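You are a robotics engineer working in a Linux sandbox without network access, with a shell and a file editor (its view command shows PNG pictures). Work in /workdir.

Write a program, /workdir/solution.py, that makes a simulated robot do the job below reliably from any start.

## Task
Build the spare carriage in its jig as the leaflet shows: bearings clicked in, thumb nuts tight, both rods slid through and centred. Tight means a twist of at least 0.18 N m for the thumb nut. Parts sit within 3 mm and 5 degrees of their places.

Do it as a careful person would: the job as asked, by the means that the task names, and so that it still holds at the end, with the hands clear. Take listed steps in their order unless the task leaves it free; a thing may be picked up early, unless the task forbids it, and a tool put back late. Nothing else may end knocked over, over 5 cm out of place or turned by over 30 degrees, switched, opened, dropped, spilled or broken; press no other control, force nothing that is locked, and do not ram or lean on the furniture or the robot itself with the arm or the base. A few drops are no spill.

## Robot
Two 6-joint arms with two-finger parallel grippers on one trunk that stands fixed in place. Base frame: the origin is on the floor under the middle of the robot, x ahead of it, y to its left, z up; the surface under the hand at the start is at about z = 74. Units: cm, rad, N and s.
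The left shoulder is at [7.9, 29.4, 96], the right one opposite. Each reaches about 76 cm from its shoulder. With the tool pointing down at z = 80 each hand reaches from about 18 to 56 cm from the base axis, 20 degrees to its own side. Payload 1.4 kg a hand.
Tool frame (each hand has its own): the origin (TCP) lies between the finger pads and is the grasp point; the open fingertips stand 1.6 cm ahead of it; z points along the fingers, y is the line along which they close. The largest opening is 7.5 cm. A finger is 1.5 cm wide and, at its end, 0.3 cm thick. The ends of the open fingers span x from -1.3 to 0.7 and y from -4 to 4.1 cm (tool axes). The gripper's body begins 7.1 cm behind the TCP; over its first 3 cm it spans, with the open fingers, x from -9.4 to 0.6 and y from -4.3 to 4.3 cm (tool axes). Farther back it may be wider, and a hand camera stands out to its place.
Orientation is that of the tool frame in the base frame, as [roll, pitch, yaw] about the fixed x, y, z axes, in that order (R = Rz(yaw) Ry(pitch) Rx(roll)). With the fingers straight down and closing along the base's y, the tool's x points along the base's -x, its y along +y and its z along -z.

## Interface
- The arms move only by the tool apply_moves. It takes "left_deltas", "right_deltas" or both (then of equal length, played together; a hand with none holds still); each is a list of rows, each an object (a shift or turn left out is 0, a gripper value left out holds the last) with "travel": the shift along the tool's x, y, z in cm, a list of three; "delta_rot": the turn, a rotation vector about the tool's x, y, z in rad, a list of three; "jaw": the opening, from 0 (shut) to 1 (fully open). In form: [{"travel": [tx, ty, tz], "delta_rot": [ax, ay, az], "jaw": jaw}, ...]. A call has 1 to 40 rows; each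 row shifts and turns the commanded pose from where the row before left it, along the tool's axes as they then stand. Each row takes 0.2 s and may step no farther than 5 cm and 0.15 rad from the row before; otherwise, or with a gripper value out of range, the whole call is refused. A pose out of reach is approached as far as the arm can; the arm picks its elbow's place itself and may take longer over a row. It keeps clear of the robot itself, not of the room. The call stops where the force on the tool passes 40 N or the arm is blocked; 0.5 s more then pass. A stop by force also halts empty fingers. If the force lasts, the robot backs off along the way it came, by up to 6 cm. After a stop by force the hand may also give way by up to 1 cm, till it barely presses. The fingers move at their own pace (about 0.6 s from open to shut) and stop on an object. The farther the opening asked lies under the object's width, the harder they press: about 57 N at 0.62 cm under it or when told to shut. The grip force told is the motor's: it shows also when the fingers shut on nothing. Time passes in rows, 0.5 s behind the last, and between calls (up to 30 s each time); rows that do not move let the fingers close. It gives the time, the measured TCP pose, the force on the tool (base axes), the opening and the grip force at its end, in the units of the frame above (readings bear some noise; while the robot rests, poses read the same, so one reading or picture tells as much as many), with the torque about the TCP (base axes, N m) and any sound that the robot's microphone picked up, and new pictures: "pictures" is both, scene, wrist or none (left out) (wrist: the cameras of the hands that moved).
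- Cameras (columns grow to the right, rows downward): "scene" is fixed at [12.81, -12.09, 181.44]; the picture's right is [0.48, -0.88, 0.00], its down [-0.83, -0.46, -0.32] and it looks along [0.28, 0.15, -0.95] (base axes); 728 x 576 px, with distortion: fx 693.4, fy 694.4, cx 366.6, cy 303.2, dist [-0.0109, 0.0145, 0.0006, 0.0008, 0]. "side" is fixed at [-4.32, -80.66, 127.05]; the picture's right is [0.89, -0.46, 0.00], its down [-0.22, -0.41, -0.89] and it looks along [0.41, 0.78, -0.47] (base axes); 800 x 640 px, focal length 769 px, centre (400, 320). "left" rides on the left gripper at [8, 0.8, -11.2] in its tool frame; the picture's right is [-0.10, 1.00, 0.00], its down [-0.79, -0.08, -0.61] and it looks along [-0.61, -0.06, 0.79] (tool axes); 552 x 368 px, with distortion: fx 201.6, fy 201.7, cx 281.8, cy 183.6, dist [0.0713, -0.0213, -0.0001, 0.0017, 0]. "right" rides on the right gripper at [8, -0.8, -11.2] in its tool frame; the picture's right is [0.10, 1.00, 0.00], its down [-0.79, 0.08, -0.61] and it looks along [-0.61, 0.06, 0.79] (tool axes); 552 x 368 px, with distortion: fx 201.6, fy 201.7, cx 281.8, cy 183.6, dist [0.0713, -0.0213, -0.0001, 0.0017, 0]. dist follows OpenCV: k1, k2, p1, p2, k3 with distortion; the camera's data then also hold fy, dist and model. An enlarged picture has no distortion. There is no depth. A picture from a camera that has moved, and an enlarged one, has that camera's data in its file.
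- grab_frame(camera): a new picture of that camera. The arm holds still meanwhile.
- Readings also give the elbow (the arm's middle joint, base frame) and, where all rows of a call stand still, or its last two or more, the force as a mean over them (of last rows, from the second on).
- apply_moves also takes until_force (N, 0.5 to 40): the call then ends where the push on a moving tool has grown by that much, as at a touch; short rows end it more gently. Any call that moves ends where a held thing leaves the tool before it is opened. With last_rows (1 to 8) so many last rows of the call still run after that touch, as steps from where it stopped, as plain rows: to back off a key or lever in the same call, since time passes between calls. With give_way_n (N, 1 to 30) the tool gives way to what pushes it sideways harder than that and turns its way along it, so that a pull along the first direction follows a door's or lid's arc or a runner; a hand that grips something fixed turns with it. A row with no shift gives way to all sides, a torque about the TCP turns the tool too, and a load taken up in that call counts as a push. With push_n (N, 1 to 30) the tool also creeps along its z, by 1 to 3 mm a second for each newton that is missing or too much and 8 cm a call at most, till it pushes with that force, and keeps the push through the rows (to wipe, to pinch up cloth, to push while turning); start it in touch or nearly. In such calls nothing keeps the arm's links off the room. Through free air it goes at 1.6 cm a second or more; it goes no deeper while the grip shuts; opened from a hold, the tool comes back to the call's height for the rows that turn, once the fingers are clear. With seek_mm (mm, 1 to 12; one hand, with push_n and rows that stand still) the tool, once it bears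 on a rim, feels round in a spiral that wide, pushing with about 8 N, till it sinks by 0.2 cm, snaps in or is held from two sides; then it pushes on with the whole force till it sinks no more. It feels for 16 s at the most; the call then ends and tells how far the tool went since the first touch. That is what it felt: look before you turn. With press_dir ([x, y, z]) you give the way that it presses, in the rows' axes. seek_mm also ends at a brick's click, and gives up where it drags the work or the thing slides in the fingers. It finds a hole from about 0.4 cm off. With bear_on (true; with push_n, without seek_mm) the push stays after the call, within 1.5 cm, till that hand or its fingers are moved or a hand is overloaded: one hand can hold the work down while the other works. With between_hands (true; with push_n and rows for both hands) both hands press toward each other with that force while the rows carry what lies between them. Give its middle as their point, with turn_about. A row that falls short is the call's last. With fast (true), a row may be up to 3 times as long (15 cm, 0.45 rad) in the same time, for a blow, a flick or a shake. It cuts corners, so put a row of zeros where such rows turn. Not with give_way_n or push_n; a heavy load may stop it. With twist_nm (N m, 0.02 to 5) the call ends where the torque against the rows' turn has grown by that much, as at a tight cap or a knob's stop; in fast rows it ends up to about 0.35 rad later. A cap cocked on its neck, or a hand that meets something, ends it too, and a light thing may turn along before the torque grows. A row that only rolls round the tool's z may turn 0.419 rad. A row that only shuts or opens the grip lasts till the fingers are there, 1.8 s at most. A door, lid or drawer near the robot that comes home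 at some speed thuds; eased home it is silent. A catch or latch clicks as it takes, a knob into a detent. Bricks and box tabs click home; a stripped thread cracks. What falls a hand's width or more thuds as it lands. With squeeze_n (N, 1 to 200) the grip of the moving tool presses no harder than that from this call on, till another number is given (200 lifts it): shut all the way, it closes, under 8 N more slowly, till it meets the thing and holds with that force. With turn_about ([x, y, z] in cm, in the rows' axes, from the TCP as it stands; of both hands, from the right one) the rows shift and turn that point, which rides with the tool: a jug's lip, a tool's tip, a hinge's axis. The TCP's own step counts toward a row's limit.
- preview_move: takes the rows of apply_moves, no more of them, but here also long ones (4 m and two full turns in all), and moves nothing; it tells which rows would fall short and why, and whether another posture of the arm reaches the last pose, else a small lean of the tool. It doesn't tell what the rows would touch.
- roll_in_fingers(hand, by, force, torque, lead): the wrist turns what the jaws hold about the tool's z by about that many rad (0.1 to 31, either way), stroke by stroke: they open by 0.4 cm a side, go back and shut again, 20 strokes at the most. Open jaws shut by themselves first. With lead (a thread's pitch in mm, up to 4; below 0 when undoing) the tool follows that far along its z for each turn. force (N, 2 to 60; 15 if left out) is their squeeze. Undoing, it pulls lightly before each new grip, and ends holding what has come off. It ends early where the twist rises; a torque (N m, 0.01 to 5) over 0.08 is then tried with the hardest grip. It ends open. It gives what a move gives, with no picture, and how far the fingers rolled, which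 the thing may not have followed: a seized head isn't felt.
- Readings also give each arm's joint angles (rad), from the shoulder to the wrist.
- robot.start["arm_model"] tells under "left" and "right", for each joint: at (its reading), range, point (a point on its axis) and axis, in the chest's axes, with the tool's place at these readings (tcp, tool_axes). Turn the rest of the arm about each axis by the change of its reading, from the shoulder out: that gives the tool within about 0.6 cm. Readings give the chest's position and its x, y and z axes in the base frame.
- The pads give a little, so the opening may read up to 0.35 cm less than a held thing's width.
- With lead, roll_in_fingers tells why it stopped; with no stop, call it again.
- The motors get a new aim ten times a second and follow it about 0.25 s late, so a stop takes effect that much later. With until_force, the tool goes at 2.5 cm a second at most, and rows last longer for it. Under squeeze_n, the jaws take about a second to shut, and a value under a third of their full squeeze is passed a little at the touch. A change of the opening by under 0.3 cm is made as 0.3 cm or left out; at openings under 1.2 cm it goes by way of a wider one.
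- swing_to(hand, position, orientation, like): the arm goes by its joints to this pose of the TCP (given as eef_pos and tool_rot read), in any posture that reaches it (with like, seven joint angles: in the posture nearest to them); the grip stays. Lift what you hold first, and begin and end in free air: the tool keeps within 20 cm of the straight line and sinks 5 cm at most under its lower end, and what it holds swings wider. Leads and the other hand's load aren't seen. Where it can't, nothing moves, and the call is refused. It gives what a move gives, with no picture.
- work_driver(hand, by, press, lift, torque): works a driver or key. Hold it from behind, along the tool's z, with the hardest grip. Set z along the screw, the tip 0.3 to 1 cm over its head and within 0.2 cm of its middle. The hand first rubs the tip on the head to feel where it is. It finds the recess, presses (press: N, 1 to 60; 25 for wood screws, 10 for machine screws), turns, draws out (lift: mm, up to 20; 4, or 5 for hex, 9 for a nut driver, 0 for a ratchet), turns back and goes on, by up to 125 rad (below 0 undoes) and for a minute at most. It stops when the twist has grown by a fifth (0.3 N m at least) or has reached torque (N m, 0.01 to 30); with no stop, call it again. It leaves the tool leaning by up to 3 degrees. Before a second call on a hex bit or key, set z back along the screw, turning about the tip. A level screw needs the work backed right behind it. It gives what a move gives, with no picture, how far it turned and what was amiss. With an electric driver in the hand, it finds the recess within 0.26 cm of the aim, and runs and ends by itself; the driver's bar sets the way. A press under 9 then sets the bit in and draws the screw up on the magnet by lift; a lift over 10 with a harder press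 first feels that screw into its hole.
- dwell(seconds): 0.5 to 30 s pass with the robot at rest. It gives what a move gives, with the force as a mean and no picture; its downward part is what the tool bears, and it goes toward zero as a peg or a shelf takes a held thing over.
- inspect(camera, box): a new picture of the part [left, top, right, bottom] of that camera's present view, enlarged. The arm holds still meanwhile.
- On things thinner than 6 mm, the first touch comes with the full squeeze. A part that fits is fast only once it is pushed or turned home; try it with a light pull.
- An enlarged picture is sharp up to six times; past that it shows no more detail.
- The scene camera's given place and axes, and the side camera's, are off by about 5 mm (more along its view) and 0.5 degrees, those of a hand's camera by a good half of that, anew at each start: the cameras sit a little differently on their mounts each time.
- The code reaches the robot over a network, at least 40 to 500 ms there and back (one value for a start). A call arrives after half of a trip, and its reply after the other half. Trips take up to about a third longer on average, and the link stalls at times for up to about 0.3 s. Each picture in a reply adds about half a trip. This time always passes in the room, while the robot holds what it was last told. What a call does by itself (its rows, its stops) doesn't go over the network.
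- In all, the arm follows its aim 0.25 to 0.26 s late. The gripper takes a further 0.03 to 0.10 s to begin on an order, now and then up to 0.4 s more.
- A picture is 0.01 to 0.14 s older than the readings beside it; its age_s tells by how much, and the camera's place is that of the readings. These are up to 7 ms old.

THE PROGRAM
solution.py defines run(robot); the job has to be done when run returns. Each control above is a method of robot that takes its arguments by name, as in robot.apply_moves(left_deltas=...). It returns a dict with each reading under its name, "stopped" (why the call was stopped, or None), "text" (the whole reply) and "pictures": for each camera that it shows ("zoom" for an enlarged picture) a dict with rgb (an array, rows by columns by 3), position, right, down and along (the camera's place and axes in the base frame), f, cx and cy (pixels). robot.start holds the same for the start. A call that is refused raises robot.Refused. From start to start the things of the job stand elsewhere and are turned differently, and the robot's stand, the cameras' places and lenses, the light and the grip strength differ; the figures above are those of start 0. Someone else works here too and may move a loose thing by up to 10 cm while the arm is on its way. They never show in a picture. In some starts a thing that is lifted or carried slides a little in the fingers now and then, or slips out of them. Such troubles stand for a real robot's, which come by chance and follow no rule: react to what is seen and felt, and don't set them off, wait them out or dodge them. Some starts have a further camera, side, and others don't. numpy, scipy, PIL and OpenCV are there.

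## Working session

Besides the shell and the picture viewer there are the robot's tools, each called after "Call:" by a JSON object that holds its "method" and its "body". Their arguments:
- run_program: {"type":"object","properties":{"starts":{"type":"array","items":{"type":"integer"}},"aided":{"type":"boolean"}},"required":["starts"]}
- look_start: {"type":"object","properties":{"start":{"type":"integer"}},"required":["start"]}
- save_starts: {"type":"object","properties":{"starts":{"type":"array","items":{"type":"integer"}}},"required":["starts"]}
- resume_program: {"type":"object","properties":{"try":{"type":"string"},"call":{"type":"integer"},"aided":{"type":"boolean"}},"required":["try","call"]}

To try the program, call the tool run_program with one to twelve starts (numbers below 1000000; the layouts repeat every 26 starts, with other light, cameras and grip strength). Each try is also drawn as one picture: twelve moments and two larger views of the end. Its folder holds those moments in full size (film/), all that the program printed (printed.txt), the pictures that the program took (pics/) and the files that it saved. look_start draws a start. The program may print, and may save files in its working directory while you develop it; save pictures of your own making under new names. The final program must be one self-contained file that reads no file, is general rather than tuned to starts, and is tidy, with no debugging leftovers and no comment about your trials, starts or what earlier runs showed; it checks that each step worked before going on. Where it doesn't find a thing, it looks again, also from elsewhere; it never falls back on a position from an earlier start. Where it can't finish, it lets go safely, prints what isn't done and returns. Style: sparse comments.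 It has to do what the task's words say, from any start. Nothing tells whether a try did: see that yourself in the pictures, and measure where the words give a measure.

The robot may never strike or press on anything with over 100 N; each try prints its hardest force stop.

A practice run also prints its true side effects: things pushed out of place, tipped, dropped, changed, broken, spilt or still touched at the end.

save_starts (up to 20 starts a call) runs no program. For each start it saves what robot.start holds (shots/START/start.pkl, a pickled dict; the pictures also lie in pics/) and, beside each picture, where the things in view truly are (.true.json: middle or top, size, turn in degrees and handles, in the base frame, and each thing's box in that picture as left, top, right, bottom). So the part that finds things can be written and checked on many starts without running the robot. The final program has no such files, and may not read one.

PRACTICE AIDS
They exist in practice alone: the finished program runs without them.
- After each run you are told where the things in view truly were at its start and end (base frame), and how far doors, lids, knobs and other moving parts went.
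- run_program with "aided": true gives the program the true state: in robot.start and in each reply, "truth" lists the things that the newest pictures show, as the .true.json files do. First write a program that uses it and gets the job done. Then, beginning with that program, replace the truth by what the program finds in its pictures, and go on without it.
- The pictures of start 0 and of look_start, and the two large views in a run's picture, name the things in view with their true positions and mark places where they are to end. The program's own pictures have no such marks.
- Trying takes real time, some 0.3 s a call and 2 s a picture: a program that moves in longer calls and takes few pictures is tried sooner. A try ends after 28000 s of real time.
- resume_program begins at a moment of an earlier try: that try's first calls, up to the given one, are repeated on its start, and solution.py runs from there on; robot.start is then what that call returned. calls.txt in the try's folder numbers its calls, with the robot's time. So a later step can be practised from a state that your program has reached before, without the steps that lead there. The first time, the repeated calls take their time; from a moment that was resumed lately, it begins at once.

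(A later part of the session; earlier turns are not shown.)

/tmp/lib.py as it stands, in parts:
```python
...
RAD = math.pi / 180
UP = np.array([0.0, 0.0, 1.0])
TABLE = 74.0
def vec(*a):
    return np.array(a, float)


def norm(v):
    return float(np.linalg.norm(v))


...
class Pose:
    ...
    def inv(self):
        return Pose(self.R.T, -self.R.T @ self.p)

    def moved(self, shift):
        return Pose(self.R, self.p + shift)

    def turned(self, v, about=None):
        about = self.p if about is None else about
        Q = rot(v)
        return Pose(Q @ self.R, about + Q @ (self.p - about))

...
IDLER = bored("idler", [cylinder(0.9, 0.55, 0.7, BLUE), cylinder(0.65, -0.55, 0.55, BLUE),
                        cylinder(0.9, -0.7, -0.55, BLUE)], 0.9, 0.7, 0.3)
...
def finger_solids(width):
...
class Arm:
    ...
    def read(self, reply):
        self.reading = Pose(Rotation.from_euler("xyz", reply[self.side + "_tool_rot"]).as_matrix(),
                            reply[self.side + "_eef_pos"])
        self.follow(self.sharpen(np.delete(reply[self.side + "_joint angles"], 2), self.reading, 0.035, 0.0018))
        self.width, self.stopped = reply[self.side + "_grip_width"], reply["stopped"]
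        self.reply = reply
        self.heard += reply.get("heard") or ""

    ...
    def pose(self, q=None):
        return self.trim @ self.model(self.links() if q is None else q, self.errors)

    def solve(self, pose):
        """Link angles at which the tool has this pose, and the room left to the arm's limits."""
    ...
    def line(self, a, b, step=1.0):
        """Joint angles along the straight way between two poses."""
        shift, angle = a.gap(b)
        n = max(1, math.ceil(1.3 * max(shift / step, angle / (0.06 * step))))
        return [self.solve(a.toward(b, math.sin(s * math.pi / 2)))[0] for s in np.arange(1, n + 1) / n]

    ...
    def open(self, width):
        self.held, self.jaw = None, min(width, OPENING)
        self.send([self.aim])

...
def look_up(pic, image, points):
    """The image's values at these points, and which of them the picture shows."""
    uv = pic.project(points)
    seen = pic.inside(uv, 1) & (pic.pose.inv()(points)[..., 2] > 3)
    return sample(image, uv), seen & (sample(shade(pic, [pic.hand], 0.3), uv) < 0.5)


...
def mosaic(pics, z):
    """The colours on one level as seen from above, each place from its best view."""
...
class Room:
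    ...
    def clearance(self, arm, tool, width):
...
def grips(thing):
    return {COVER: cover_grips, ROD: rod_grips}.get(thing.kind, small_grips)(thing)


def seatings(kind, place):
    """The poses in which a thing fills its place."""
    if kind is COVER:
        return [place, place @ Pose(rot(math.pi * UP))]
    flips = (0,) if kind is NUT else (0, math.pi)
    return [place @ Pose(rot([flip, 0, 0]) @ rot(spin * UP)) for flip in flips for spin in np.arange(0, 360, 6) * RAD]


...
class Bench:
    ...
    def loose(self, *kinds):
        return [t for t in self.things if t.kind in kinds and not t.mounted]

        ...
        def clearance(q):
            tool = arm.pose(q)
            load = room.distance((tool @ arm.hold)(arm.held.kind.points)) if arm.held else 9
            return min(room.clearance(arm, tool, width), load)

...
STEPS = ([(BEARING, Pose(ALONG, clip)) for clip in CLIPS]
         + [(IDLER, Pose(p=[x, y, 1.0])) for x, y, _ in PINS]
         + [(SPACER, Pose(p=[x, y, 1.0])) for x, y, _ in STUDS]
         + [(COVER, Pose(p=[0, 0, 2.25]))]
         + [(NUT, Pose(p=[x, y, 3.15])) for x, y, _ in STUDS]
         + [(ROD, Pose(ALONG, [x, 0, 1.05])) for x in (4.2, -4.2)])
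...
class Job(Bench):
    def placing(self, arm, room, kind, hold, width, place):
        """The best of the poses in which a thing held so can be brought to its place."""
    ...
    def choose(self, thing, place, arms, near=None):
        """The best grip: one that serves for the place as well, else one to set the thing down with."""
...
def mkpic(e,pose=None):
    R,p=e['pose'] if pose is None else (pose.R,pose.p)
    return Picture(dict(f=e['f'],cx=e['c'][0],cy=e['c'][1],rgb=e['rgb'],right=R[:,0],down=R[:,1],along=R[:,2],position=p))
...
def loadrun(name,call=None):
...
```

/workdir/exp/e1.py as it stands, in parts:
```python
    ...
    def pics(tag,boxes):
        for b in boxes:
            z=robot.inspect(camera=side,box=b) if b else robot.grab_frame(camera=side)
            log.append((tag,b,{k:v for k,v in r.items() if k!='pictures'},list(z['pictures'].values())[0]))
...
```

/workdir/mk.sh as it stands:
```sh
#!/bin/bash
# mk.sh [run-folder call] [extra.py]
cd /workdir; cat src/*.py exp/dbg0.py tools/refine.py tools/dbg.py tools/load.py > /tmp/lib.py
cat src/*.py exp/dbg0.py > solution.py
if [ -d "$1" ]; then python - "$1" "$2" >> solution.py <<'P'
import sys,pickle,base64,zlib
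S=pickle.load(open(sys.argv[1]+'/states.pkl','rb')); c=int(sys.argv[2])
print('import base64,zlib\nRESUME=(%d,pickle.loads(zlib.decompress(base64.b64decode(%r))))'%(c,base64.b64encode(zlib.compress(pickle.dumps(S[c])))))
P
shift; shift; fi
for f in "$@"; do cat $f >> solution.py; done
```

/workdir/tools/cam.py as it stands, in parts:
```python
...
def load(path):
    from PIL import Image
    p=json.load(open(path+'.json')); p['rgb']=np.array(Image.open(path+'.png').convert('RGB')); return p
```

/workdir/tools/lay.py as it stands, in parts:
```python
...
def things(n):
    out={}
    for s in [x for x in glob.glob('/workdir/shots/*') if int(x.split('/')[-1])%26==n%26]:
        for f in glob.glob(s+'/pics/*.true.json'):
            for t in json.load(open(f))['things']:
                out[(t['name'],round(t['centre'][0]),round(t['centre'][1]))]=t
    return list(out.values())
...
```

```bash
cd /workdir; cat src/e_find.py
```

```text
# ---------------------------------------------------------------- finding things

CELL = 0.25
AREA = (14, -66, 96, 62)


def grid(z, cell=CELL, area=AREA):
    x, y = np.meshgrid(np.arange(area[0], area[2], cell), np.arange(area[1], area[3], cell), indexing="ij")
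    return np.stack([x, y, np.full_like(x, z)], -1)


def look_up(pic, image, points):
    """The image's values at these points, and which of them the picture shows."""
    uv = pic.project(points)
    seen = pic.inside(uv, 1) & (pic.pose.inv()(points)[..., 2] > 3)
    return sample(image, uv), seen & (sample(shade(pic, [pic.hand], 0.3), uv) < 0.5)


def shade(pic, scene, margin=0.0):
    """The part of the picture that these solids (with poses in the camera's axes) cover."""
    mask = np.zeros((pic.h, pic.w), np.uint8)
    for solids, pose in scene:
        for s in solids:
            local = pose(s.corners)
            if local[:, 2].max() > 2:
                hull = cv2.convexHull(np.round(pic.pixel(local)).astype(np.int32))
                cv2.fillConvexPoly(mask, hull, 1)
                width = round(2 * margin * pic.f / max(local[:, 2].mean(), 6))
                if width > 1:
                    cv2.polylines(mask, [hull], True, 1, width)
    return mask.astype(np.float32)


def chroma(rgb):
    light = np.log(rgb + 8)
    return np.stack([light[..., 0] - light[..., 1], light[..., 2] - light[..., 1]], -1)


def table_tint(pic, guess):
    hues = chroma(pic.smooth(0.8)[::4, ::4]).reshape(-1, 2)
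    for reach in (0.16, 0.08):
        near = np.linalg.norm(hues - guess, axis=1) < reach
        if near.mean() > 0.15:
            guess = np.median(hues[near], 0)
    return guess


def off_table(pic):
    """Each pixel's hue, as a difference from the table's."""
    return chroma(pic.smooth(max(0.8, pic.f / 700))) - table_tint(pic, pic.tint).astype(np.float32)


def colours(pic):
    """How far each pixel looks like the green table, like wood or gold, and like paper."""
    red, blue = np.moveaxis(off_table(pic), -1, 0)
    green = ramp(np.hypot(red, 0.7 * blue), 0.16, 0.09)
    warm = ramp(red, 0.18, 0.28) * ramp(blue - red, -0.2, -0.35)
    paper = ramp(red, 0.07, 0.13) * ramp(blue - red, -0.3, -0.2) * ramp(pic.smooth(0.8)[..., 1], 80, 120)
    return np.stack([green, warm, paper], -1).astype(np.float32)


def mosaic(pics, z):
    """The colours on one level as seen from above, each place from its best view."""
    points, total, weights = grid(z), 0.0, 1e-30
    for pic in pics:
        view, seen = look_up(pic, colours(pic), points)
        ray = points - pic.pose.p
        weight = seen * (pic.f * np.abs(ray[..., 2]) / np.linalg.norm(ray, axis=-1) ** 3) ** 6
        total, weights = total + view * weight[..., None], weights + weight
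    return (total / weights[..., None]).astype(np.float32), points


def within(x, y, hx, hy):
    return (np.abs(x) < hx) & (np.abs(y) < hy)


def match(contrast, points, inside, around, yaws, size):
    """Where and how turned a shape stands out best from its surroundings."""
    u, v = np.meshgrid(*[np.arange(-size, size + 0.01, CELL)] * 2, indexing="ij")
    found = []
    for yaw in yaws:
        x, y = (u * math.cos(a) + v * math.sin(a) for a in (yaw, yaw + math.pi / 2))
        a, b = inside(x, y), around(x, y) & ~inside(x, y)
        score = cv2.filter2D(contrast, -1, (a / a.sum() - b / b.sum()).astype(np.float32), borderType=cv2.BORDER_CONSTANT)
        i = np.unravel_index(score.argmax(), score.shape)
        found.append((score[i] / 2, Pose(rot(yaw * UP), points[i])))
    return max(found, key=lambda f: f[0])


def find_slab(pics, z, hx, hy, taken):
    """Searches for a wooden or golden oblong away from the things already found."""
    view, points = mosaic(pics, z)
    contrast = view[..., 1] - view[..., 0]
    for thing in taken:
        local, size = thing.pose.inv()(points), np.abs(thing.kind.points).max(0)
        contrast[within(local[..., 0], local[..., 1], size[0] + 0.3, size[1] + 0.3)] = -0.3
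    return match(contrast, points, lambda x, y: within(x, y, hx, hy), lambda x, y: within(x, y, hx + 1.5, hy + 1.5),
                 np.arange(-90, 90, 3) * RAD, math.ceil(math.hypot(hx, hy)) + 2)


def find_leaflet(pics):
    view, points = mosaic(pics, TABLE)
    return match(view[..., 2] - view[..., 0], points, lambda x, y: within(x - 0.6, y, 0.6, 21),
                 lambda x, y: within(x + 0.4, y, 1.6, 23), np.arange(-45, 45, 1.5) * RAD, 24)


def find_table(pics):
    """The outline of the table's top, as far as it was seen."""
    view, points = mosaic(pics, TABLE)
    green = cv2.morphologyEx((view[..., 0] > 0.5).astype(np.uint8), cv2.MORPH_OPEN, np.ones((5, 5)))
    labels, n = ndimage.label(green)
    large = np.flatnonzero(np.bincount(labels.ravel(), minlength=n + 1)[1:] > 1500) + 1
    hull = cv2.convexHull(points[np.isin(labels, large)][:, :2].astype(np.float32))
    return prism(cv2.approxPolyDP(hull, 0.4, True)[:, 0], TABLE - 1, TABLE, ANY)


def inset(table, points):
    """How far these points lie inside the table's outline."""
    return np.min(table.offsets[:-2] - points @ table.normals[:-2].T, -1)


def find_jig(pic):
    """Searches a picture for four dark clips on a yellow plate; gives the best fit."""
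    cell = 0.4
    points = grid(DECK + 0.3, cell)
    warm, seen = look_up(pic, colours(pic)[..., 1], points)
    u, v = np.meshgrid(*[np.arange(-24, 25) * cell] * 2, indexing="ij")
    found = []
    for yaw in np.arange(-90, 90, 10) * RAD:
        for scale in (0.88, 1.0, 1.13):
            x, y = (np.abs(u * math.cos(a) + v * math.sin(a)) / scale for a in (yaw, yaw + math.pi / 2))
            clips = within(x - 4.2, y - 3.6, 1.0, 1.4)
            plate = within(x, y, 7, 7.5) & ~within(x - 4.2, y - 3.6, 1.5, 2.0)
            score = cv2.filter2D(warm * seen, -1, (plate / plate.sum() - clips / clips.sum()).astype(np.float32))
            i = np.unravel_index(score.argmax(), score.shape)
            found.append((score[i], yaw, scale, vec(*points[i][:2], DECK)))
    fits = []
    for _, yaw, scale, place in sorted(found, key=lambda f: -f[0])[:6]:
        pose = pic.pose.inv() @ Pose(rot(yaw * UP), place)
        pose = slide(pic, JIG, Pose(pose.R, pose.p / scale), [pic.hand], 12, turns=np.arange(-2, 3) * 0.04)
        fits.append(Fit([pic], JIG, pose, stiffness(3, 0.08), [pic.hand], reaches=(10, 7, 4, 2.5)))
    return max(fits, key=lambda fit: fit.support * min(fit.count, 150))


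def attitudes(kind):
    """The directions in which a loose part's axis may point."""
    rings = [(0, 1), (28, 6), (58, 10)] + ([(90, 12), (180, 1)] if kind is NUT else [(90, 24)])
    return [math.cos(tilt * RAD) * UP + math.sin(tilt * RAD) * level(2 * math.pi * k / n)
            for tilt, n in rings for k in range(n // 2 if n == 24 else n)]


def floor_at(things, point):
    """The height of what a part at this place rests on."""
    tops = [TABLE]
    for t in things:
        if t.kind in (BOARD, HOLDER, CARRIAGE, COVER, ROD_REST):
            slab, local = t.kind.solids[0].corners, t.pose.inv()(point)
            if within(local[0], local[1], *slab[:, :2].max(0)):
                tops.append(t.pose.p[2] + slab[:, 2].max())
    return max(tops)


class PartFinder:
    """Finds small parts in one picture by their hue, and fits their outlines."""

    def __init__(self, pic, things, table, doubt=0.5):
        self.pic, self.things, self.table = pic, things, table
        seen = lambda kinds: [(t.kind.solids, pic.pose.inv() @ t.pose) for t in things if t.kind in kinds]
        self.hue = off_table(pic)
        wood = shade(pic, seen([BOARD, HOLDER, COVER, COVER_REST, ROD_REST]), doubt) > 0
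        warm = wood & (colours(pic)[..., 1] > 0.8)
        tint = np.median(self.hue[warm], 0) if warm.sum() > 400 else vec(0.34, -0.23)
        distance = np.linalg.norm(self.hue, axis=2)
        distance[wood] = np.minimum(distance, np.linalg.norm(self.hue - tint, axis=2) - 0.04)[wood]
        mounted = [(t.kind.solids, pic.pose.inv() @ t.pose) for t in things if t.mounted]
        dark = [([s for s in solids if s.material[-1] != WOOD and s.material[-1] != GOLD], pose)
                for solids, pose in seen([CARRIAGE, HOLDER, ROD, LEAFLET])]
        self.hidden = np.maximum(shade(pic, dark + mounted, doubt), shade(pic, [pic.hand], 0.25))
        self.odd = (ramp(distance, 0.06, 0.15) * (1 - self.hidden)).astype(np.float32)
        self.others = [pic.hand] + seen([BOARD, HOLDER, COVER])

    def shows(self, point):
        uv = self.pic.project(footprint(point, 1.0, 0.5))
        return self.pic.inside(uv).all() and sample(self.hidden, uv).mean() < 0.15

    def seeds(self):
        points = grid(TABLE + 1)
        odd, seen = look_up(self.pic, self.odd, points)
        odd = cv2.GaussianBlur(odd * seen * (inset(self.table, points) > -0.5), (0, 0), 0.45 / CELL)
        peaks = (odd > 0.3) & (odd == cv2.dilate(odd, np.ones((9, 9))))
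        found = []
        for point in points[peaks][np.argsort(-odd[peaks])]:
            if inset(self.table, point) > 0.3 and all(norm(point - p) > 1.3 for p in found):
                found.append(point)
        return found

    def kinds(self, uv, scale):
        """The kinds of part that have the hue seen here."""
        around = uv + 0.5 * scale * np.stack(np.meshgrid(*[np.linspace(-1, 1, 7)] * 2), -1)
        odd = sample(self.odd, around) > 0.5
        if odd.sum() < 6:
            return []
        red, blue = np.median(sample(self.hue, around)[odd], 0)
        if blue - red > 0.45:
            return [IDLER]
        return [NUT] if blue < -0.15 else [NUT, BEARING, SPACER]

    def outlines(self, kind, uv, scale):
        """Poses at which this kind's silhouette covers the odd pixels, the best first."""
        pic, k, m = self.pic, scale / 12, 48
        around = uv + k * np.stack(np.meshgrid(*[np.arange(-m, m + 1)] * 2), -1)
        known = (1 - sample(self.hidden, around)) * pic.inside(around)
        odd = (sample(self.odd, around) * known + 0.3 * (1 - known)).astype(np.float32)
        floor, found = floor_at(self.things, pic.on_level(uv, TABLE + 1.3)), []
        for axis in attitudes(kind):
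            z = floor + kind.extent(axis)
            pose, mask = Pose(about(axis), pic.on_level(uv, z)), np.zeros((69, 69), np.uint8)
            for s in kind.solids[:-2]:
                px = (pic.project(pose(s.corners)) - uv) / k + 34
                cv2.fillConvexPoly(mask, cv2.convexHull(np.round(px * 8).astype(np.int32)), 1, shift=3)
            rim = cv2.dilate(mask, np.ones((9, 9))) - mask
            score = cv2.matchTemplate(odd, (mask / mask.sum() - rim / rim.sum()).astype(np.float32), cv2.TM_CCORR)
            v, u = np.unravel_index(score.argmax(), score.shape)
            usual = abs(axis[2]) < 0.1 if kind is BEARING else axis[2] > 0.99
            found.append((score[v, u] + 0.04 * usual, Pose(pose.R, pic.on_level(uv + k * vec(u - 14, v - 14), z))))
        return sorted(found, key=lambda f: -f[0])

    def face(self, kind, pose):
        """Brightness round the bore at the end that faces the camera, against the surroundings."""
        pic, light = self.pic, self.pic.smooth(0.8)[..., 1]
        facing = -unit(pose.p) @ pose.R[:, 2]
        uv = pic.pixel(pose(ring(0.8 if kind is NUT else 0.48, math.copysign(kind.half, facing), 16)))
        uv = uv[pic.inside(uv) & (sample(self.hidden, uv) < 0.5)]
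        near = (shade(pic, [(kind.solids, pose)], 1.5) > 0) & (self.odd < 0.2) & (self.hidden < 0.5)
        if abs(facing) < 0.3 or len(uv) < 6 or not near.any():
            return None
        return np.median(sample(light, uv)) / np.percentile((np.where(self.hue[..., 0] > 0.2, 0.85, 1) * light)[near], 70)

    def likeness(self, kind, pose, grey):
        """A bearing's ends are dark, a spacer's bright, and a nut is grey only where it glares."""
        upward = abs((self.pic.pose.R @ pose.R)[2, 2])
        usual = 0.1 * (upward < 0.25 if kind is BEARING else upward > 0.95)
        if not grey:
            return usual
        face = self.face(kind, pose)
        if face is None:
            return usual + {BEARING: 0.0, SPACER: -0.15, NUT: -0.6}[kind]
        bounds = {BEARING: (1.0, 0.65), SPACER: (0.5 + 0.3 * upward, 0.75 + 0.3 * upward), NUT: (1.0, 1.25)}[kind]
        return usual + 0.6 * ramp(face, *bounds) - 0.55

    def part_at(self, point, tries=2):
        pic, uv = self.pic, self.pic.project(point)
        scale, found = pic.f / pic.pose.inv()(point)[2], []
        kinds = self.kinds(uv, scale)
        for kind in kinds:
            for score, pose in self.outlines(kind, uv, scale)[:tries]:
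                if score > 0.4:
                    firm = stiffness(vec(0.5, 0.5, 0.3), 0.15, pic.pose.R.T)
                    fit = Fit([pic], kind.solids, pic.pose.inv() @ pose, firm, self.others, spacing=max(1.5, scale / 12),
                              reaches=(max(3, 0.3 * scale), max(2.5, 0.12 * scale), 2.5))
                    merit = score + fit.support * min(1, fit.count / 40) + self.likeness(kind, fit.pose, len(kinds) > 1)
                    found.append(Thing(kind, pic.pose @ fit.pose, merit))
                    found[-1].info = (score, fit.support, fit.count, merit); found[-1].fit = fit  #DBG
        return max(found, key=lambda t: t.merit, default=None)

    def parts(self):
        found = [self.part_at(seed) for seed in self.seeds()]
        return distinct([t for t in found if t and t.merit > 1.15])


def distinct(things, apart=1.4):
    """The best of those that stand at one place."""
    kept = []
    for thing in sorted(things, key=lambda t: -t.merit):
        if all(norm((thing.pose.p - t.pose.p)[:2]) > apart for t in kept):
            kept.append(thing)
    return kept
```

```bash
cd /workdir; ./mk.sh; cat > /tmp/a.py <<'E'
exec(open('/tmp/lib.py').read())
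import glob
L=pickle.load(open('runs/015_start1096/log.pkl','rb')); pics=[]
for i,e in enumerate(L['pics']):
    pic=mkpic(e); pic.tint=e['tint']; pic.eye=Pose(*e['eye']); pic.hand=(finger_solids(e['width']),pic.eye.inv()); pic.e=e; pic.n=i; pics.append(pic)
sv=[p for p in pics if not p.e['fits'] and p.f<500 and p.e['t']>20]
print(len(sv),[p.tint for p in sv[::6]])
view,points=mosaic(sv,TABLE+1.2)
from PIL import Image
im=(view[::-1,::-1]*255).astype(np.uint8)
tot=0;W=1e-30
for pic in sv:
    v,seen=look_up(pic,pic.rgb,points); ray=points-pic.pose.p
    w=seen*(pic.f*np.abs(ray[...,2])/np.linalg.norm(ray,axis=-1)**3)**6; tot=tot+v*w[...,None]; W=W+w
rgb=(tot/W[...,None])[::-1,::-1].astype(np.uint8)
Image.fromarray(np.vstack([im,rgb])).resize((1024,1312)).save('/tmp/o.png')
import sys; sys.path.insert(0,'tools')
from lay import things
print([(t['name'],t['centre'],t['yaw']) for t in things(4) if t['name'] in('guide rod','cover plate','parts board')])
E
python /tmp/a.py
```

```text
28 [array([-0.15, -0.3 ], dtype=float32), array([-0.11, -0.29], dtype=float32), array([-0.11, -0.29], dtype=float32), array([-0.11, -0.29], dtype=float32), array([-0.15, -0.3 ], dtype=float32)]
[('guide rod', [32.3, -25.5, 76.0], -72.0), ('guide rod', [36.5, -24.1, 76.0], -72.0), ('cover plate', [34.2, 17.0, 75.6], -90.0)]
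```

View /tmp/o.png

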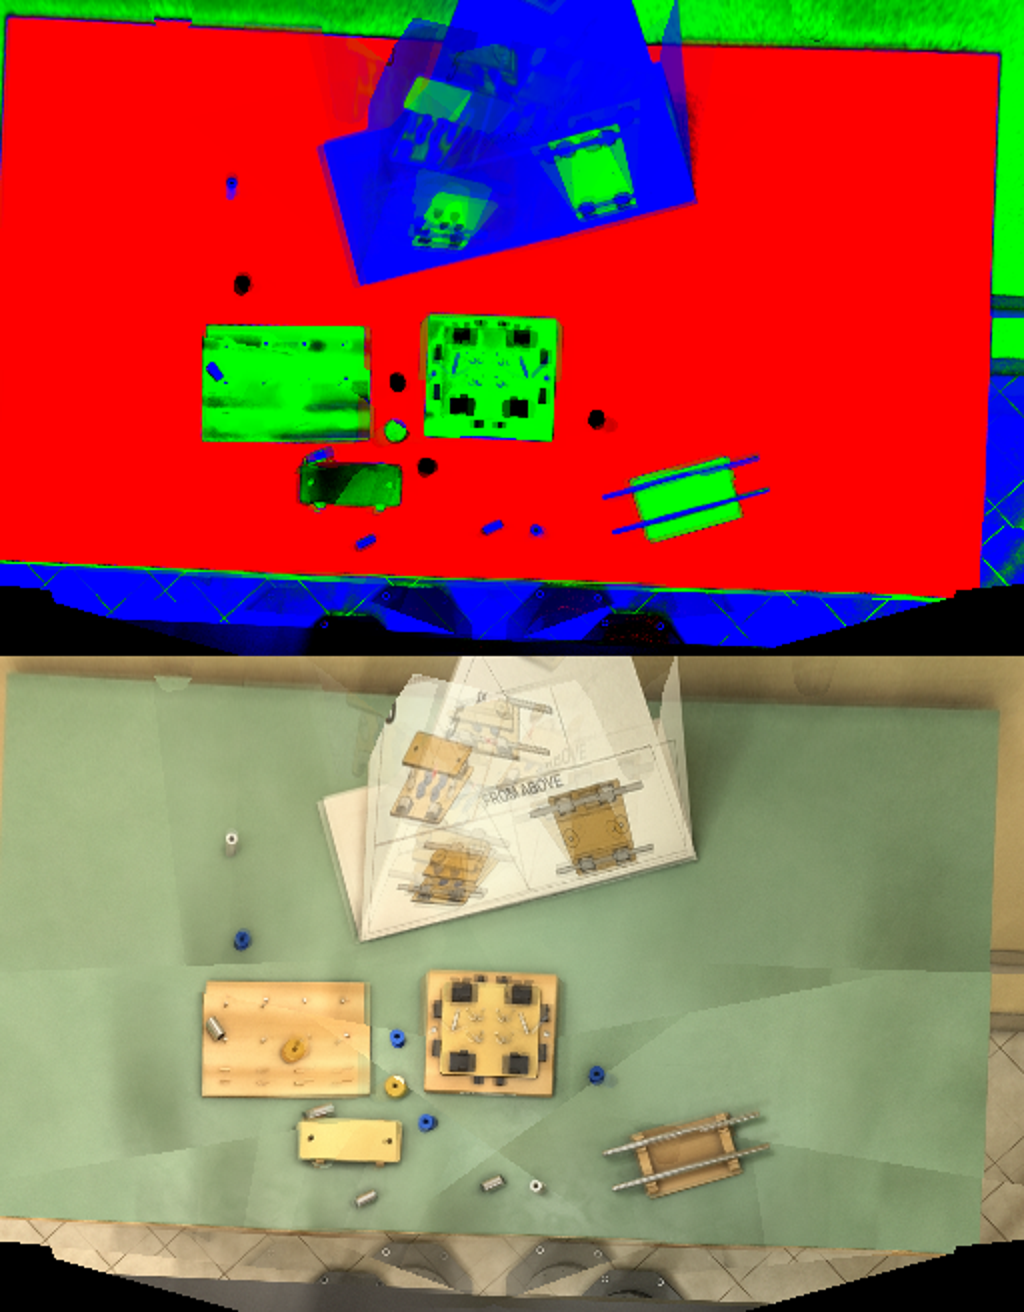

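```bash
cd /workdir; cat tools/tr.py; python tools/tr.py 015_start1109 124 133; python tools/tr.py 015_start1099 98 118
```

```text
exec(open('/tmp/lib.py').read())
import sys,glob
L=pickle.load(open(glob.glob('/workdir/runs/'+sys.argv[1]+'*/log.pkl')[0],'rb'))['trace']
t0,t1=float(sys.argv[2]),float(sys.argv[3])
np.set_printoptions(precision=3,suppress=True,linewidth=250)
for e in L:
    if t0<=e['t']<=t1:
        k=Kinematics(e['side'],vec(6,30 if e['side']=='left' else -30,96))
        d=twist(k.forward(e['q']),k.forward(e['aim']))
        print('%.0f'%e['t'],e['n'],'lag',e['aim']-e['q'],'off',np.round(d[:3],1),np.round(norm(d[3:]),2),'p',np.round(e['p'],2),'F',e['F'],'M',e['M'],'w',e['w'])
124 17 lag [-0.002  0.03  -0.024  0.026 -0.012 -0.009] off [-0.3  0.2 -0.9] 0.04 p [52.56  3.19 83.74] F [-12.3, 7.1, -1.4] M [-0.04, -0.11, 0.05] w 2.32
126 6 lag [ 0.007  0.029  0.005 -0.017  0.018  0.013] off [-0.2 -0.  -1.5] 0.02 p [52.4   3.16 79.93] F [1.1, 0.0, 3.4] M [-0.02, 0.17, -0.06] w 2.32
127 2 lag [ 0.007  0.03   0.004 -0.024 -0.017  0.009] off [-0.4 -0.6 -1.5] 0.02 p [52.36  3.25 79.64] F [-2.8, 2.3, 2.8] M [0.15, 0.02, -0.03] w 2.32
128 2 lag [ 0.006  0.025  0.004 -0.031 -0.02   0.007] off [-0.2 -0.7 -1.2] 0.02 p [52.23  3.29 79.17] F [-7.2, 5.0, 1.8] M [0.12, 0.12, -0.04] w 2.32
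129 2 lag [ 0.007 -0.04   0.005 -0.036 -0.013  0.008] off [ 0.8 -1.2  2.1] 0.07 p [52.21  3.08 79.19] F [0.5, 0.1, -2.0] M [0.13, 0.09, -0.01] w 2.32
130 2 lag [ 0.007 -0.044  0.006 -0.03   0.02   0.008] off [ 1.  -0.7  2.3] 0.07 p [52.48  3.05 79.25] F [4.9, -3.7, -3.3] M [0.02, 0.16, -0.02] w 2.32
131 4 lag [ 0.005  0.03   0.02  -0.037  0.016 -0.007] off [-0.2  0.1 -1.9] 0.02 p [52.73  2.94 79.2 ] F [1.8, -1.9, 4.5] M [0.02, 0.17, 0.03] w 2.32
133 1 lag [ 0.008  0.032  0.019 -0.038  0.018 -0.008] off [-0.3  0.1 -2. ] 0.03 p [52.72  2.95 79.19] F [-0.6, -0.4, 0.0] M [0.0, 0.02, 0.0] w 3.24
98 15 lag [ 0.007  0.027 -0.033  0.021 -0.017 -0.011] off [-0.2 -0.6 -0.5] 0.03 p [53.88  1.   82.83] F [-10.8, 6.6, -0.6] M [-0.01, -0.09, 0.09] w 1.61
100 4 lag [-0.006  0.034  0.006 -0.019  0.02  -0.012] off [ 0.1  0.7 -1.9] 0.03 p [54.7   1.08 81.09] F [-1.5, -0.1, 3.1] M [-0.05, 0.12, -0.01] w 1.61
101 3 lag [ 0.008  0.026 -0.012  0.011 -0.021  0.012] off [-0.7 -0.6 -1.1] 0.04 p [54.6   0.98 80.71] F [-12.1, 6.8, -0.3] M [0.03, -0.15, 0.01] w 1.61
102 2 lag [ 0.008  0.027 -0.009  0.012 -0.019  0.012] off [-0.8 -0.5 -1.2] 0.04 p [54.45  0.96 80.46] F [-8.0, 5.3, 0.8] M [0.05, -0.16, -0.02] w 1.61
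103 2 lag [ 0.008  0.027 -0.009  0.014 -0.019  0.011] off [-0.9 -0.4 -1.2] 0.04 p [54.45  0.95 80.46] F [-3.4, 2.0, 1.3] M [0.03, -0.12, 0.01] w 1.61
104 2 lag [ 0.007  0.027 -0.009  0.018 -0.018 -0.012] off [-0.8 -0.3 -1.3] 0.04 p [54.43  0.92 80.46] F [-3.1, 1.5, 1.0] M [0.02, -0.05, 0.1] w 1.61
105 2 lag [ 0.007  0.026 -0.008  0.014  0.017 -0.012] off [-0.4  0.2 -1.2] 0.04 p [54.36  1.11 80.38] F [-7.0, 4.7, 1.2] M [-0.14, -0.01, 0.0] w 1.61
107 7 lag [-0.007  0.028  0.036 -0.036 -0.02   0.012] off [-0.7  0.4 -2.3] 0.04 p [54.85  0.74 80.1 ] F [1.7, -2.1, 4.6] M [0.17, 0.06, -0.01] w 1.61
109 4 lag [-0.006 -0.043  0.018  0.024 -0.018  0.008] off [-0.4  0.2  1.6] 0.02 p [54.62  0.88 80.65] F [10.8, -6.9, -2.5] M [0.06, -0.18, 0.0] w 1.61
110 2 lag [-0.006 -0.037  0.024 -0.023  0.02  -0.01 ] off [0.7 0.4 1.4] 0.04 p [54.72  0.85 80.64] F [8.5, -5.0, -1.5] M [-0.03, 0.14, -0.01] w 1.61
111 2 lag [-0.006 -0.039  0.028 -0.023  0.014 -0.011] off [0.6 0.4 1.4] 0.04 p [54.6   1.02 80.45] F [10.8, -6.2, -0.8] M [-0.07, 0.13, -0.01] w 1.61
112 2 lag [-0.006 -0.041  0.019 -0.017 -0.02  -0.01 ] off [ 0.4 -0.2  1.8] 0.04 p [54.3   1.11 80.05] F [9.5, -5.5, -1.7] M [0.1, 0.04, 0.11] w 1.61
112 2 lag [-0.005 -0.041  0.013 -0.017 -0.019 -0.011] off [ 0.5 -0.3  2. ] 0.05 p [54.27  1.14 80.29] F [11.9, -7.1, -1.4] M [0.12, 0.07, 0.08] w 1.61
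114 2 lag [-0.006 -0.043  0.014 -0.028 -0.021 -0.01 ] off [ 0.7 -0.4  2.1] 0.06 p [54.3   1.12 80.3 ] F [9.8, -5.2, -2.6] M [0.07, 0.06, 0.1] w 1.61
116 8 lag [ 0.008  0.025  0.011 -0.01   0.021 -0.009] off [-0.5  0.2 -1.6] 0.03 p [54.44  1.   79.08] F [-6.1, 4.3, 2.8] M [-0.06, 0.12, -0.01] w 1.61
117 2 lag [ 0.007  0.029  0.018 -0.022  0.019 -0.008] off [-0.5  0.2 -1.9] 0.03 p [54.45  0.93 78.76] F [0.6, 0.4, 3.6] M [0.0, 0.18, 0.01] w 1.61
118 1 lag [ 0.007  0.02   0.018 -0.022  0.017 -0.009] off [-0.4  0.1 -1.5] 0.03 p [54.33  1.04 78.27] F [-1.8, 1.6, 2.8] M [-0.07, 0.18, 0.02] w 2.51
```

```bash
cd /workdir; python -c "import matplotlib; print(matplotlib.__version__)"; cat > /tmp/a.py <<'E'
exec(open('/tmp/lib.py').read())
import glob
from PIL import Image
ims=[]
runs=['1109','1099','1092','1094']
W,H=250,200
out=np.full((H*len(runs)*2,W*6,3),255,np.uint8)
for ri,r in enumerate(runs):
    T=pickle.load(open(f'runs/015_start{r}/log.pkl','rb'))['trace']
    for si,side in enumerate(('left','right')):
        t=[e for e in T if e['side']==side]
        for j in range(6):
            x0,y0=j*W,(2*ri+si)*H
            cv2.rectangle(out,(x0,y0),(x0+W,y0+H),(0,0,0)); cv2.line(out,(x0+W//2,y0),(x0+W//2,y0+H),(200,200,200))
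            for v in (-.04,-.02,0,.02,.04): cv2.line(out,(x0,int(y0+H/2-v*1600)),(x0+W,int(y0+H/2-v*1600)),(200,200,200))
            for a,b in zip(t,t[1:]):
                if b['load'].any() or a['load'].any(): continue
                d=b['q'][j]-a['q'][j]; lag=b['aim'][j]-b['q'][j]
                if abs(d)<0.0008: continue
                x=np.sign(d)*(np.log10(abs(d)/0.0006))/3.4*W/2
                cv2.circle(out,(int(x0+W/2+x),int(y0+H/2-lag*1600)),2,(255,0,0) if b['way'][j]>0 else (0,0,255),-1)
            cv2.putText(out,f'{r}{side[0]} j{j}',(x0+3,y0+12),0,.4,(0,0,0))
Image.fromarray(out).save('/tmp/o.png')
E
python /tmp/a.py
```

```text
Traceback (most recent call last):
  File "<string>", line 1, in <module>
    import matplotlib; print(matplotlib.__version__)
    ^^^^^^^^^^^^^^^^^
ModuleNotFoundError: No module named 'matplotlib'
```

View /tmp/o.png

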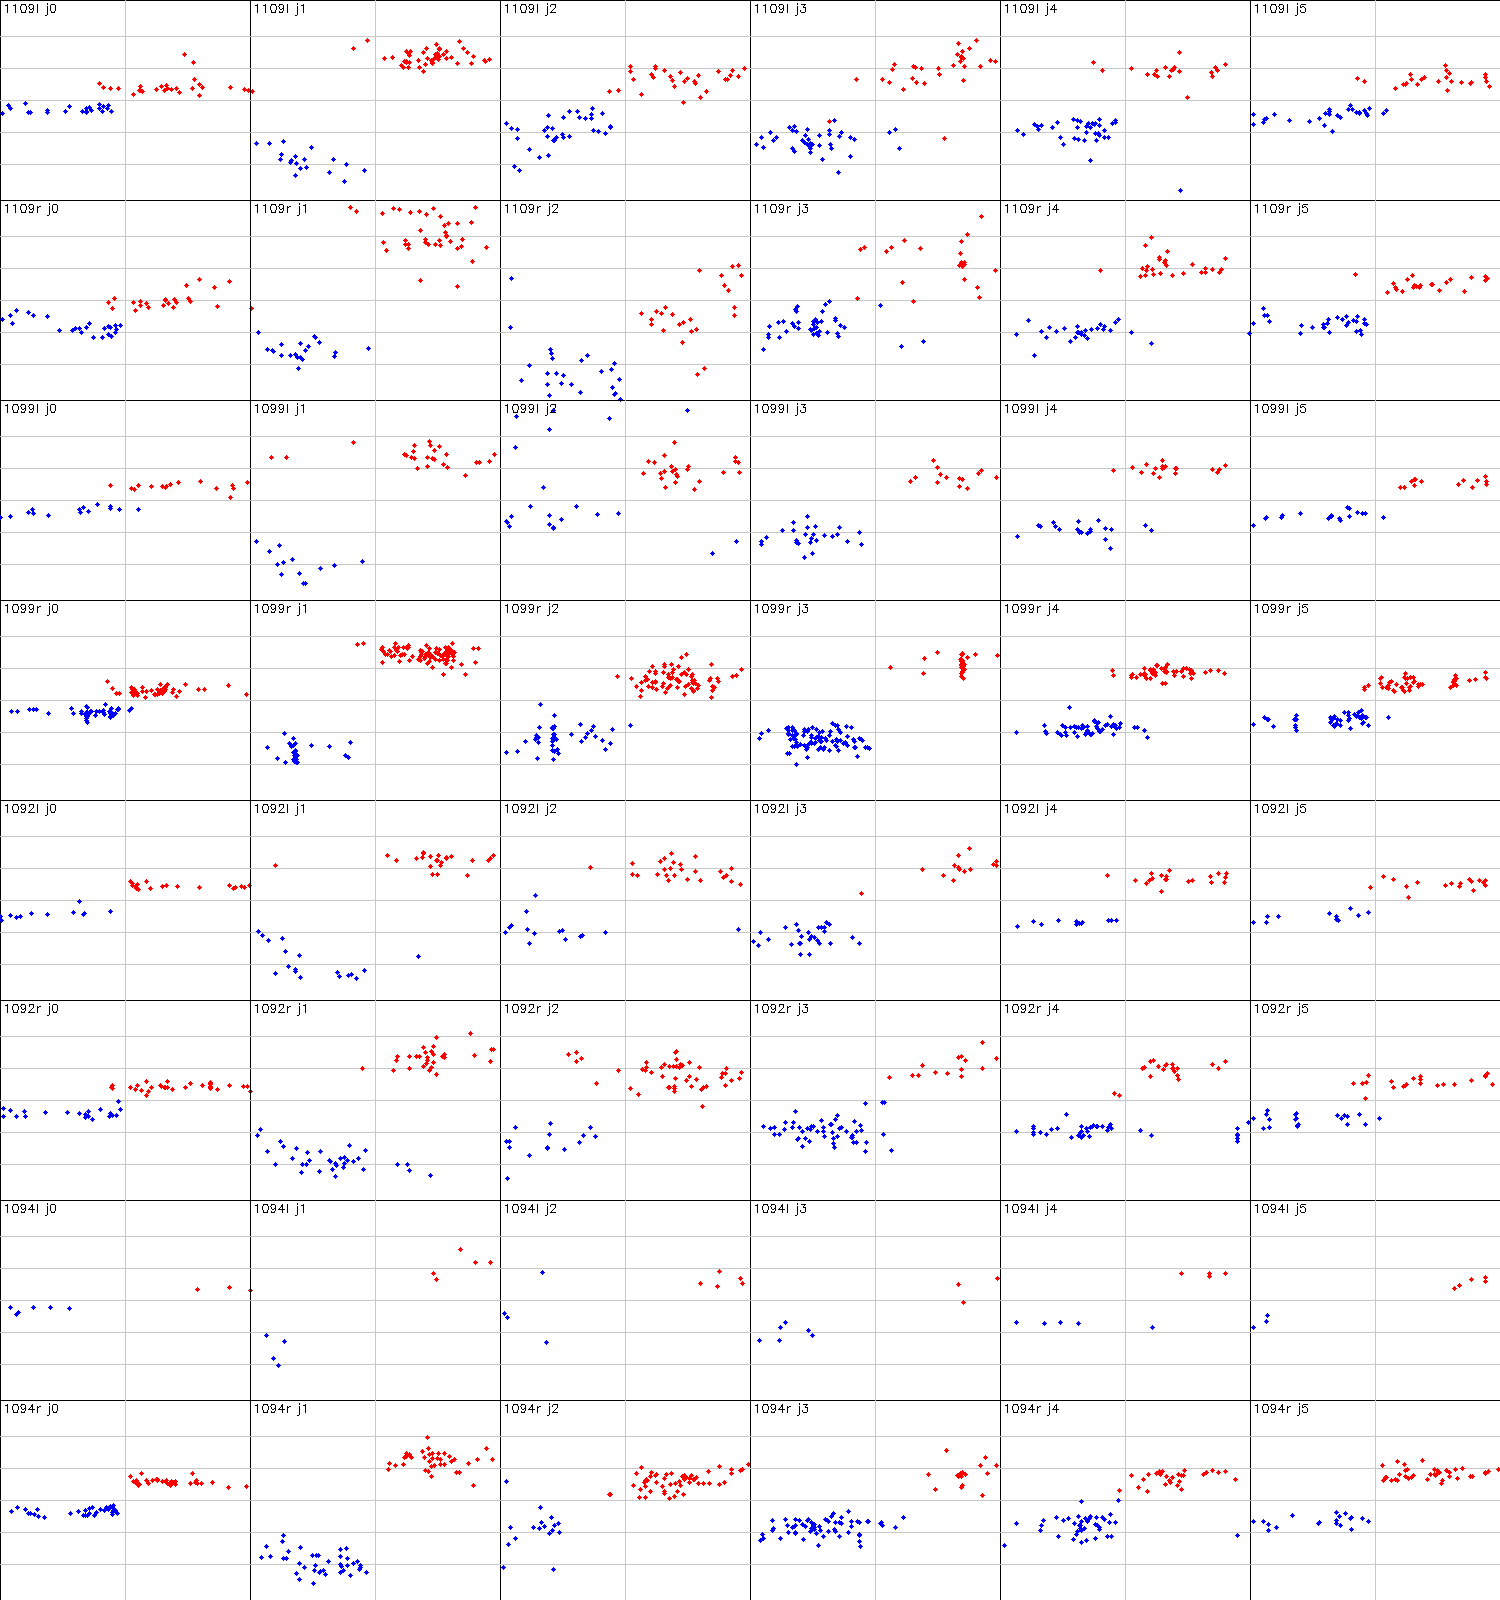

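```bash
cd /workdir; cat > /tmp/a.py <<'E'
exec(open('/tmp/lib.py').read())
job,pics,L=loadrun('015_start1093',98)
place=job.jig@STEPS[5][1]
print(place.p)
e=[p.e for p in pics if p.e['held']=='idler' and p.e['t']>197][1]
thing=min(job.loose(IDLER),key=lambda t:norm(t.pose.p-vec(37,1,74.7)))
m,arm,grip,direct=job.choose(thing,place,job.arms)
room=job.room(thing)
def table(hold,width):
    back=hold.inv(); print('hold',hold.p,hold.R[:,2])
    for seat in seatings(IDLER,place):
        if (seat.R@back.R)[2,2]<-.5:
            tool=seat.moved(.3*UP)@back; q,sp=arm.solve(tool)
            if sp>-0.5: print(np.round(np.degrees(np.arctan2(tool.R[1,2],tool.R[0,2]))),'spare %.2f %.2f'%(sp,arm.solve(tool.moved(4*UP))[1]),'clear %.2f %.2f'%(room.clearance(arm,tool,width+.65),room.clearance(arm,tool,width)))
table(grip.hold,1.8)
table(grip.hold.turned([0,-2.5*RAD,0]),1.7)
for t in range(20,50,5):
    g=[g for g in grips(thing) if abs(np.degrees(np.arccos(-g.tool.R[2,2]))-t)<1 and g.tool.R[2,0]>0][0]
    print(t,[(a.side,(job.placing(a,room,IDLER,g.hold,1.8,place) or [None])[0]) for a in job.arms])
E
python /tmp/a.py; sed -n 95,162p src/a_geom.py
```

```text
[ 58.09 -17.72  77.3 ]
hold [0.17 0.   1.22] [-0.34  0.   -0.94]
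-44.0 spare -0.45 -1.17 clear 0.73 0.56
-38.0 spare -0.07 -0.80 clear 0.62 0.58
-32.0 spare 0.26 -0.46 clear 0.54 0.56
-26.0 spare 0.56 -0.15 clear 0.58 0.58
-20.0 spare 0.82 0.10 clear 0.65 0.56
-14.0 spare 1.04 0.32 clear 0.76 0.57
-8.0 spare 1.21 0.50 clear 0.76 0.58
-2.0 spare 1.35 0.63 clear 0.63 0.56
4.0 spare 1.43 0.71 clear 0.45 0.59
10.0 spare 1.47 0.75 clear 0.34 0.56
16.0 spare 1.46 0.74 clear 0.44 0.57
22.0 spare 1.40 0.68 clear 0.55 0.58
28.0 spare 1.30 0.58 clear 0.54 0.56
34.0 spare 1.15 0.43 clear 0.53 0.58
40.0 spare 0.96 0.24 clear 0.52 0.56
46.0 spare 0.72 0.01 clear 0.62 0.56
52.0 spare 0.45 -0.27 clear 0.62 0.58
58.0 spare 0.13 -0.59 clear 0.44 0.56
64.0 spare -0.22 -0.94 clear 0.44 0.58
hold [0.17 0.   1.22] [-0.3   0.   -0.95]
-26.0 spare -0.30 -1.03 clear 0.63 0.57
-20.0 spare -0.11 -0.83 clear 0.71 0.57
-14.0 spare 0.05 -0.67 clear 0.72 0.57
-8.0 spare 0.18 -0.54 clear 0.71 0.57
-2.0 spare 0.27 -0.44 clear 0.68 0.57
4.0 spare 0.34 -0.38 clear 0.51 0.57
10.0 spare 0.36 -0.35 clear 0.45 0.57
16.0 spare 0.36 -0.35 clear 0.48 0.57
22.0 spare 0.32 -0.40 clear 0.59 0.57
28.0 spare 0.24 -0.47 clear 0.58 0.57
34.0 spare 0.13 -0.58 clear 0.49 0.57
40.0 spare -0.00 -0.73 clear 0.55 0.57
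46.0 spare -0.18 -0.90 clear 0.58 0.57
52.0 spare -0.38 -1.11 clear 0.66 0.57
20 [('right', np.float64(0.23847168752845924)), ('left', None)]
25 [('right', np.float64(0.2855697333822508)), ('left', None)]
30 [('right', np.float64(0.30325948309805817)), ('left', None)]
def tool_axes(yaw, tilt, roll=0.0):
    """Fingers down, leaning toward the heading `yaw` by `tilt`, the camera on the other side."""
    down = np.diag([-1.0, 1.0, -1.0])
    return rot([0, 0, yaw]) @ rot([0, -tilt, 0]) @ down @ rot([0, 0, roll])


# ---------------------------------------------------------------- arm kinematics

SHOULDER, UPPER, FORE, WRIST, ELBOW_SET = 2.0, 26.4, 25.225, 7.4, 0.24
FLANGE = vec(4.4, 0, 16.63)
LIMITS = np.array([[-2.583, 3.019], [-1.535, 2.059], [0.035, 3.054],
                   [-1.535, 1.535], [0.035, 3.106], [-2.059, 2.059]])
MIRROR = np.diag([1.0, -1.0, 1.0])


class Kinematics:
    """Closed-form model of one arm; the left is the mirror image of the right."""

    def __init__(self, side, base):
        self.M = MIRROR if side == "left" else np.eye(3)
        self.base = np.array(base, float)

    def chain(self, q):
        out, side = level(q[0]), level(q[0] + math.pi / 2)
        along = lambda a: math.sin(a) * out + math.cos(a) * UP
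        a3 = q[1] + q[2] + q[3]
        shoulder = SHOULDER * out
        elbow = shoulder + UPPER * along(q[1])
        wrist = elbow + FORE * along(q[1] + q[2] - ELBOW_SET)
        centre = wrist + WRIST * along(a3)
        z = math.sin(q[4]) * along(a3) + math.cos(q[4]) * side
        w = along(a3 + math.pi / 2)
        x = math.cos(q[5]) * w + math.sin(q[5]) * cross(z, w)
        R = np.stack([x, cross(z, x), z], 1)
        points = np.array([0 * out, shoulder, elbow, wrist, centre, centre]) @ self.M + self.base
        axes = np.array([UP, side, side, side, w, z]) @ self.M * self.M[1, 1]
        return Pose(self.M @ R @ self.M, self.M @ (centre + R @ FLANGE) + self.base), points, axes

    def forward(self, q):
        return self.chain(q)[0]

    def jacobian(self, q):
        pose, points, axes = self.chain(q)
        return np.vstack([np.cross(axes, pose.p - points).T, axes.T])

    def inverse(self, pose):
        """Joint angles, and the reach to spare in cm (below zero: out of reach)."""
        R = self.M @ pose.R @ self.M
        centre = self.M @ (pose.p - self.base) - R @ FLANGE
        q0 = math.atan2(centre[1], centre[0])
        out, side = level(q0), level(q0 + math.pi / 2)
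        x, z = R[:, 0], R[:, 2]
        a3 = math.atan2(z @ out, z[2]) % (2 * math.pi)
        r = centre @ out - WRIST * math.sin(a3) - SHOULDER
        h = centre[2] - WRIST * math.cos(a3)
        d = math.hypot(r, h)
        bend = math.acos(max(-1, min(1, (d * d - UPPER ** 2 - FORE ** 2) / (2 * UPPER * FORE))))
        q1 = math.atan2(r, h) - math.atan2(FORE * math.sin(bend), UPPER + FORE * math.cos(bend))
        q2 = bend + ELBOW_SET
        w = math.cos(a3) * out - math.sin(a3) * UP
        q = vec(q0, q1, q2, a3 - q1 - q2, math.acos(max(-1, min(1, z @ side))),
                math.atan2(-R[:, 1] @ w, x @ w))
        return q, UPPER + FORE - d

    def spare(self, pose):
        """Room to the nearest limit: cm of reach, or tenths of a radian of a joint."""
        q, reach = self.inverse(pose)
        return min(reach, 10 * float(np.min(np.minimum(q - LIMITS[:, 0], LIMITS[:, 1] - q))))Traceback (most recent call last):
  File "/tmp/a.py", line 18, in <module>
    g=[g for g in grips(thing) if abs(np.degrees(np.arccos(-g.tool.R[2,2]))-t)<1 and g.tool.R[2,0]>0][0]
      ~~~~~~~~~~~~~~~~~~~~~~~~~~~~~~~~~~~~~~~~~~~~~~~~~~~~~~~~~~~~~~~~~~~~~~~~~~~~~~~~~~~~~~~~~~~~~~~^^^
IndexError: list index out of range
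```

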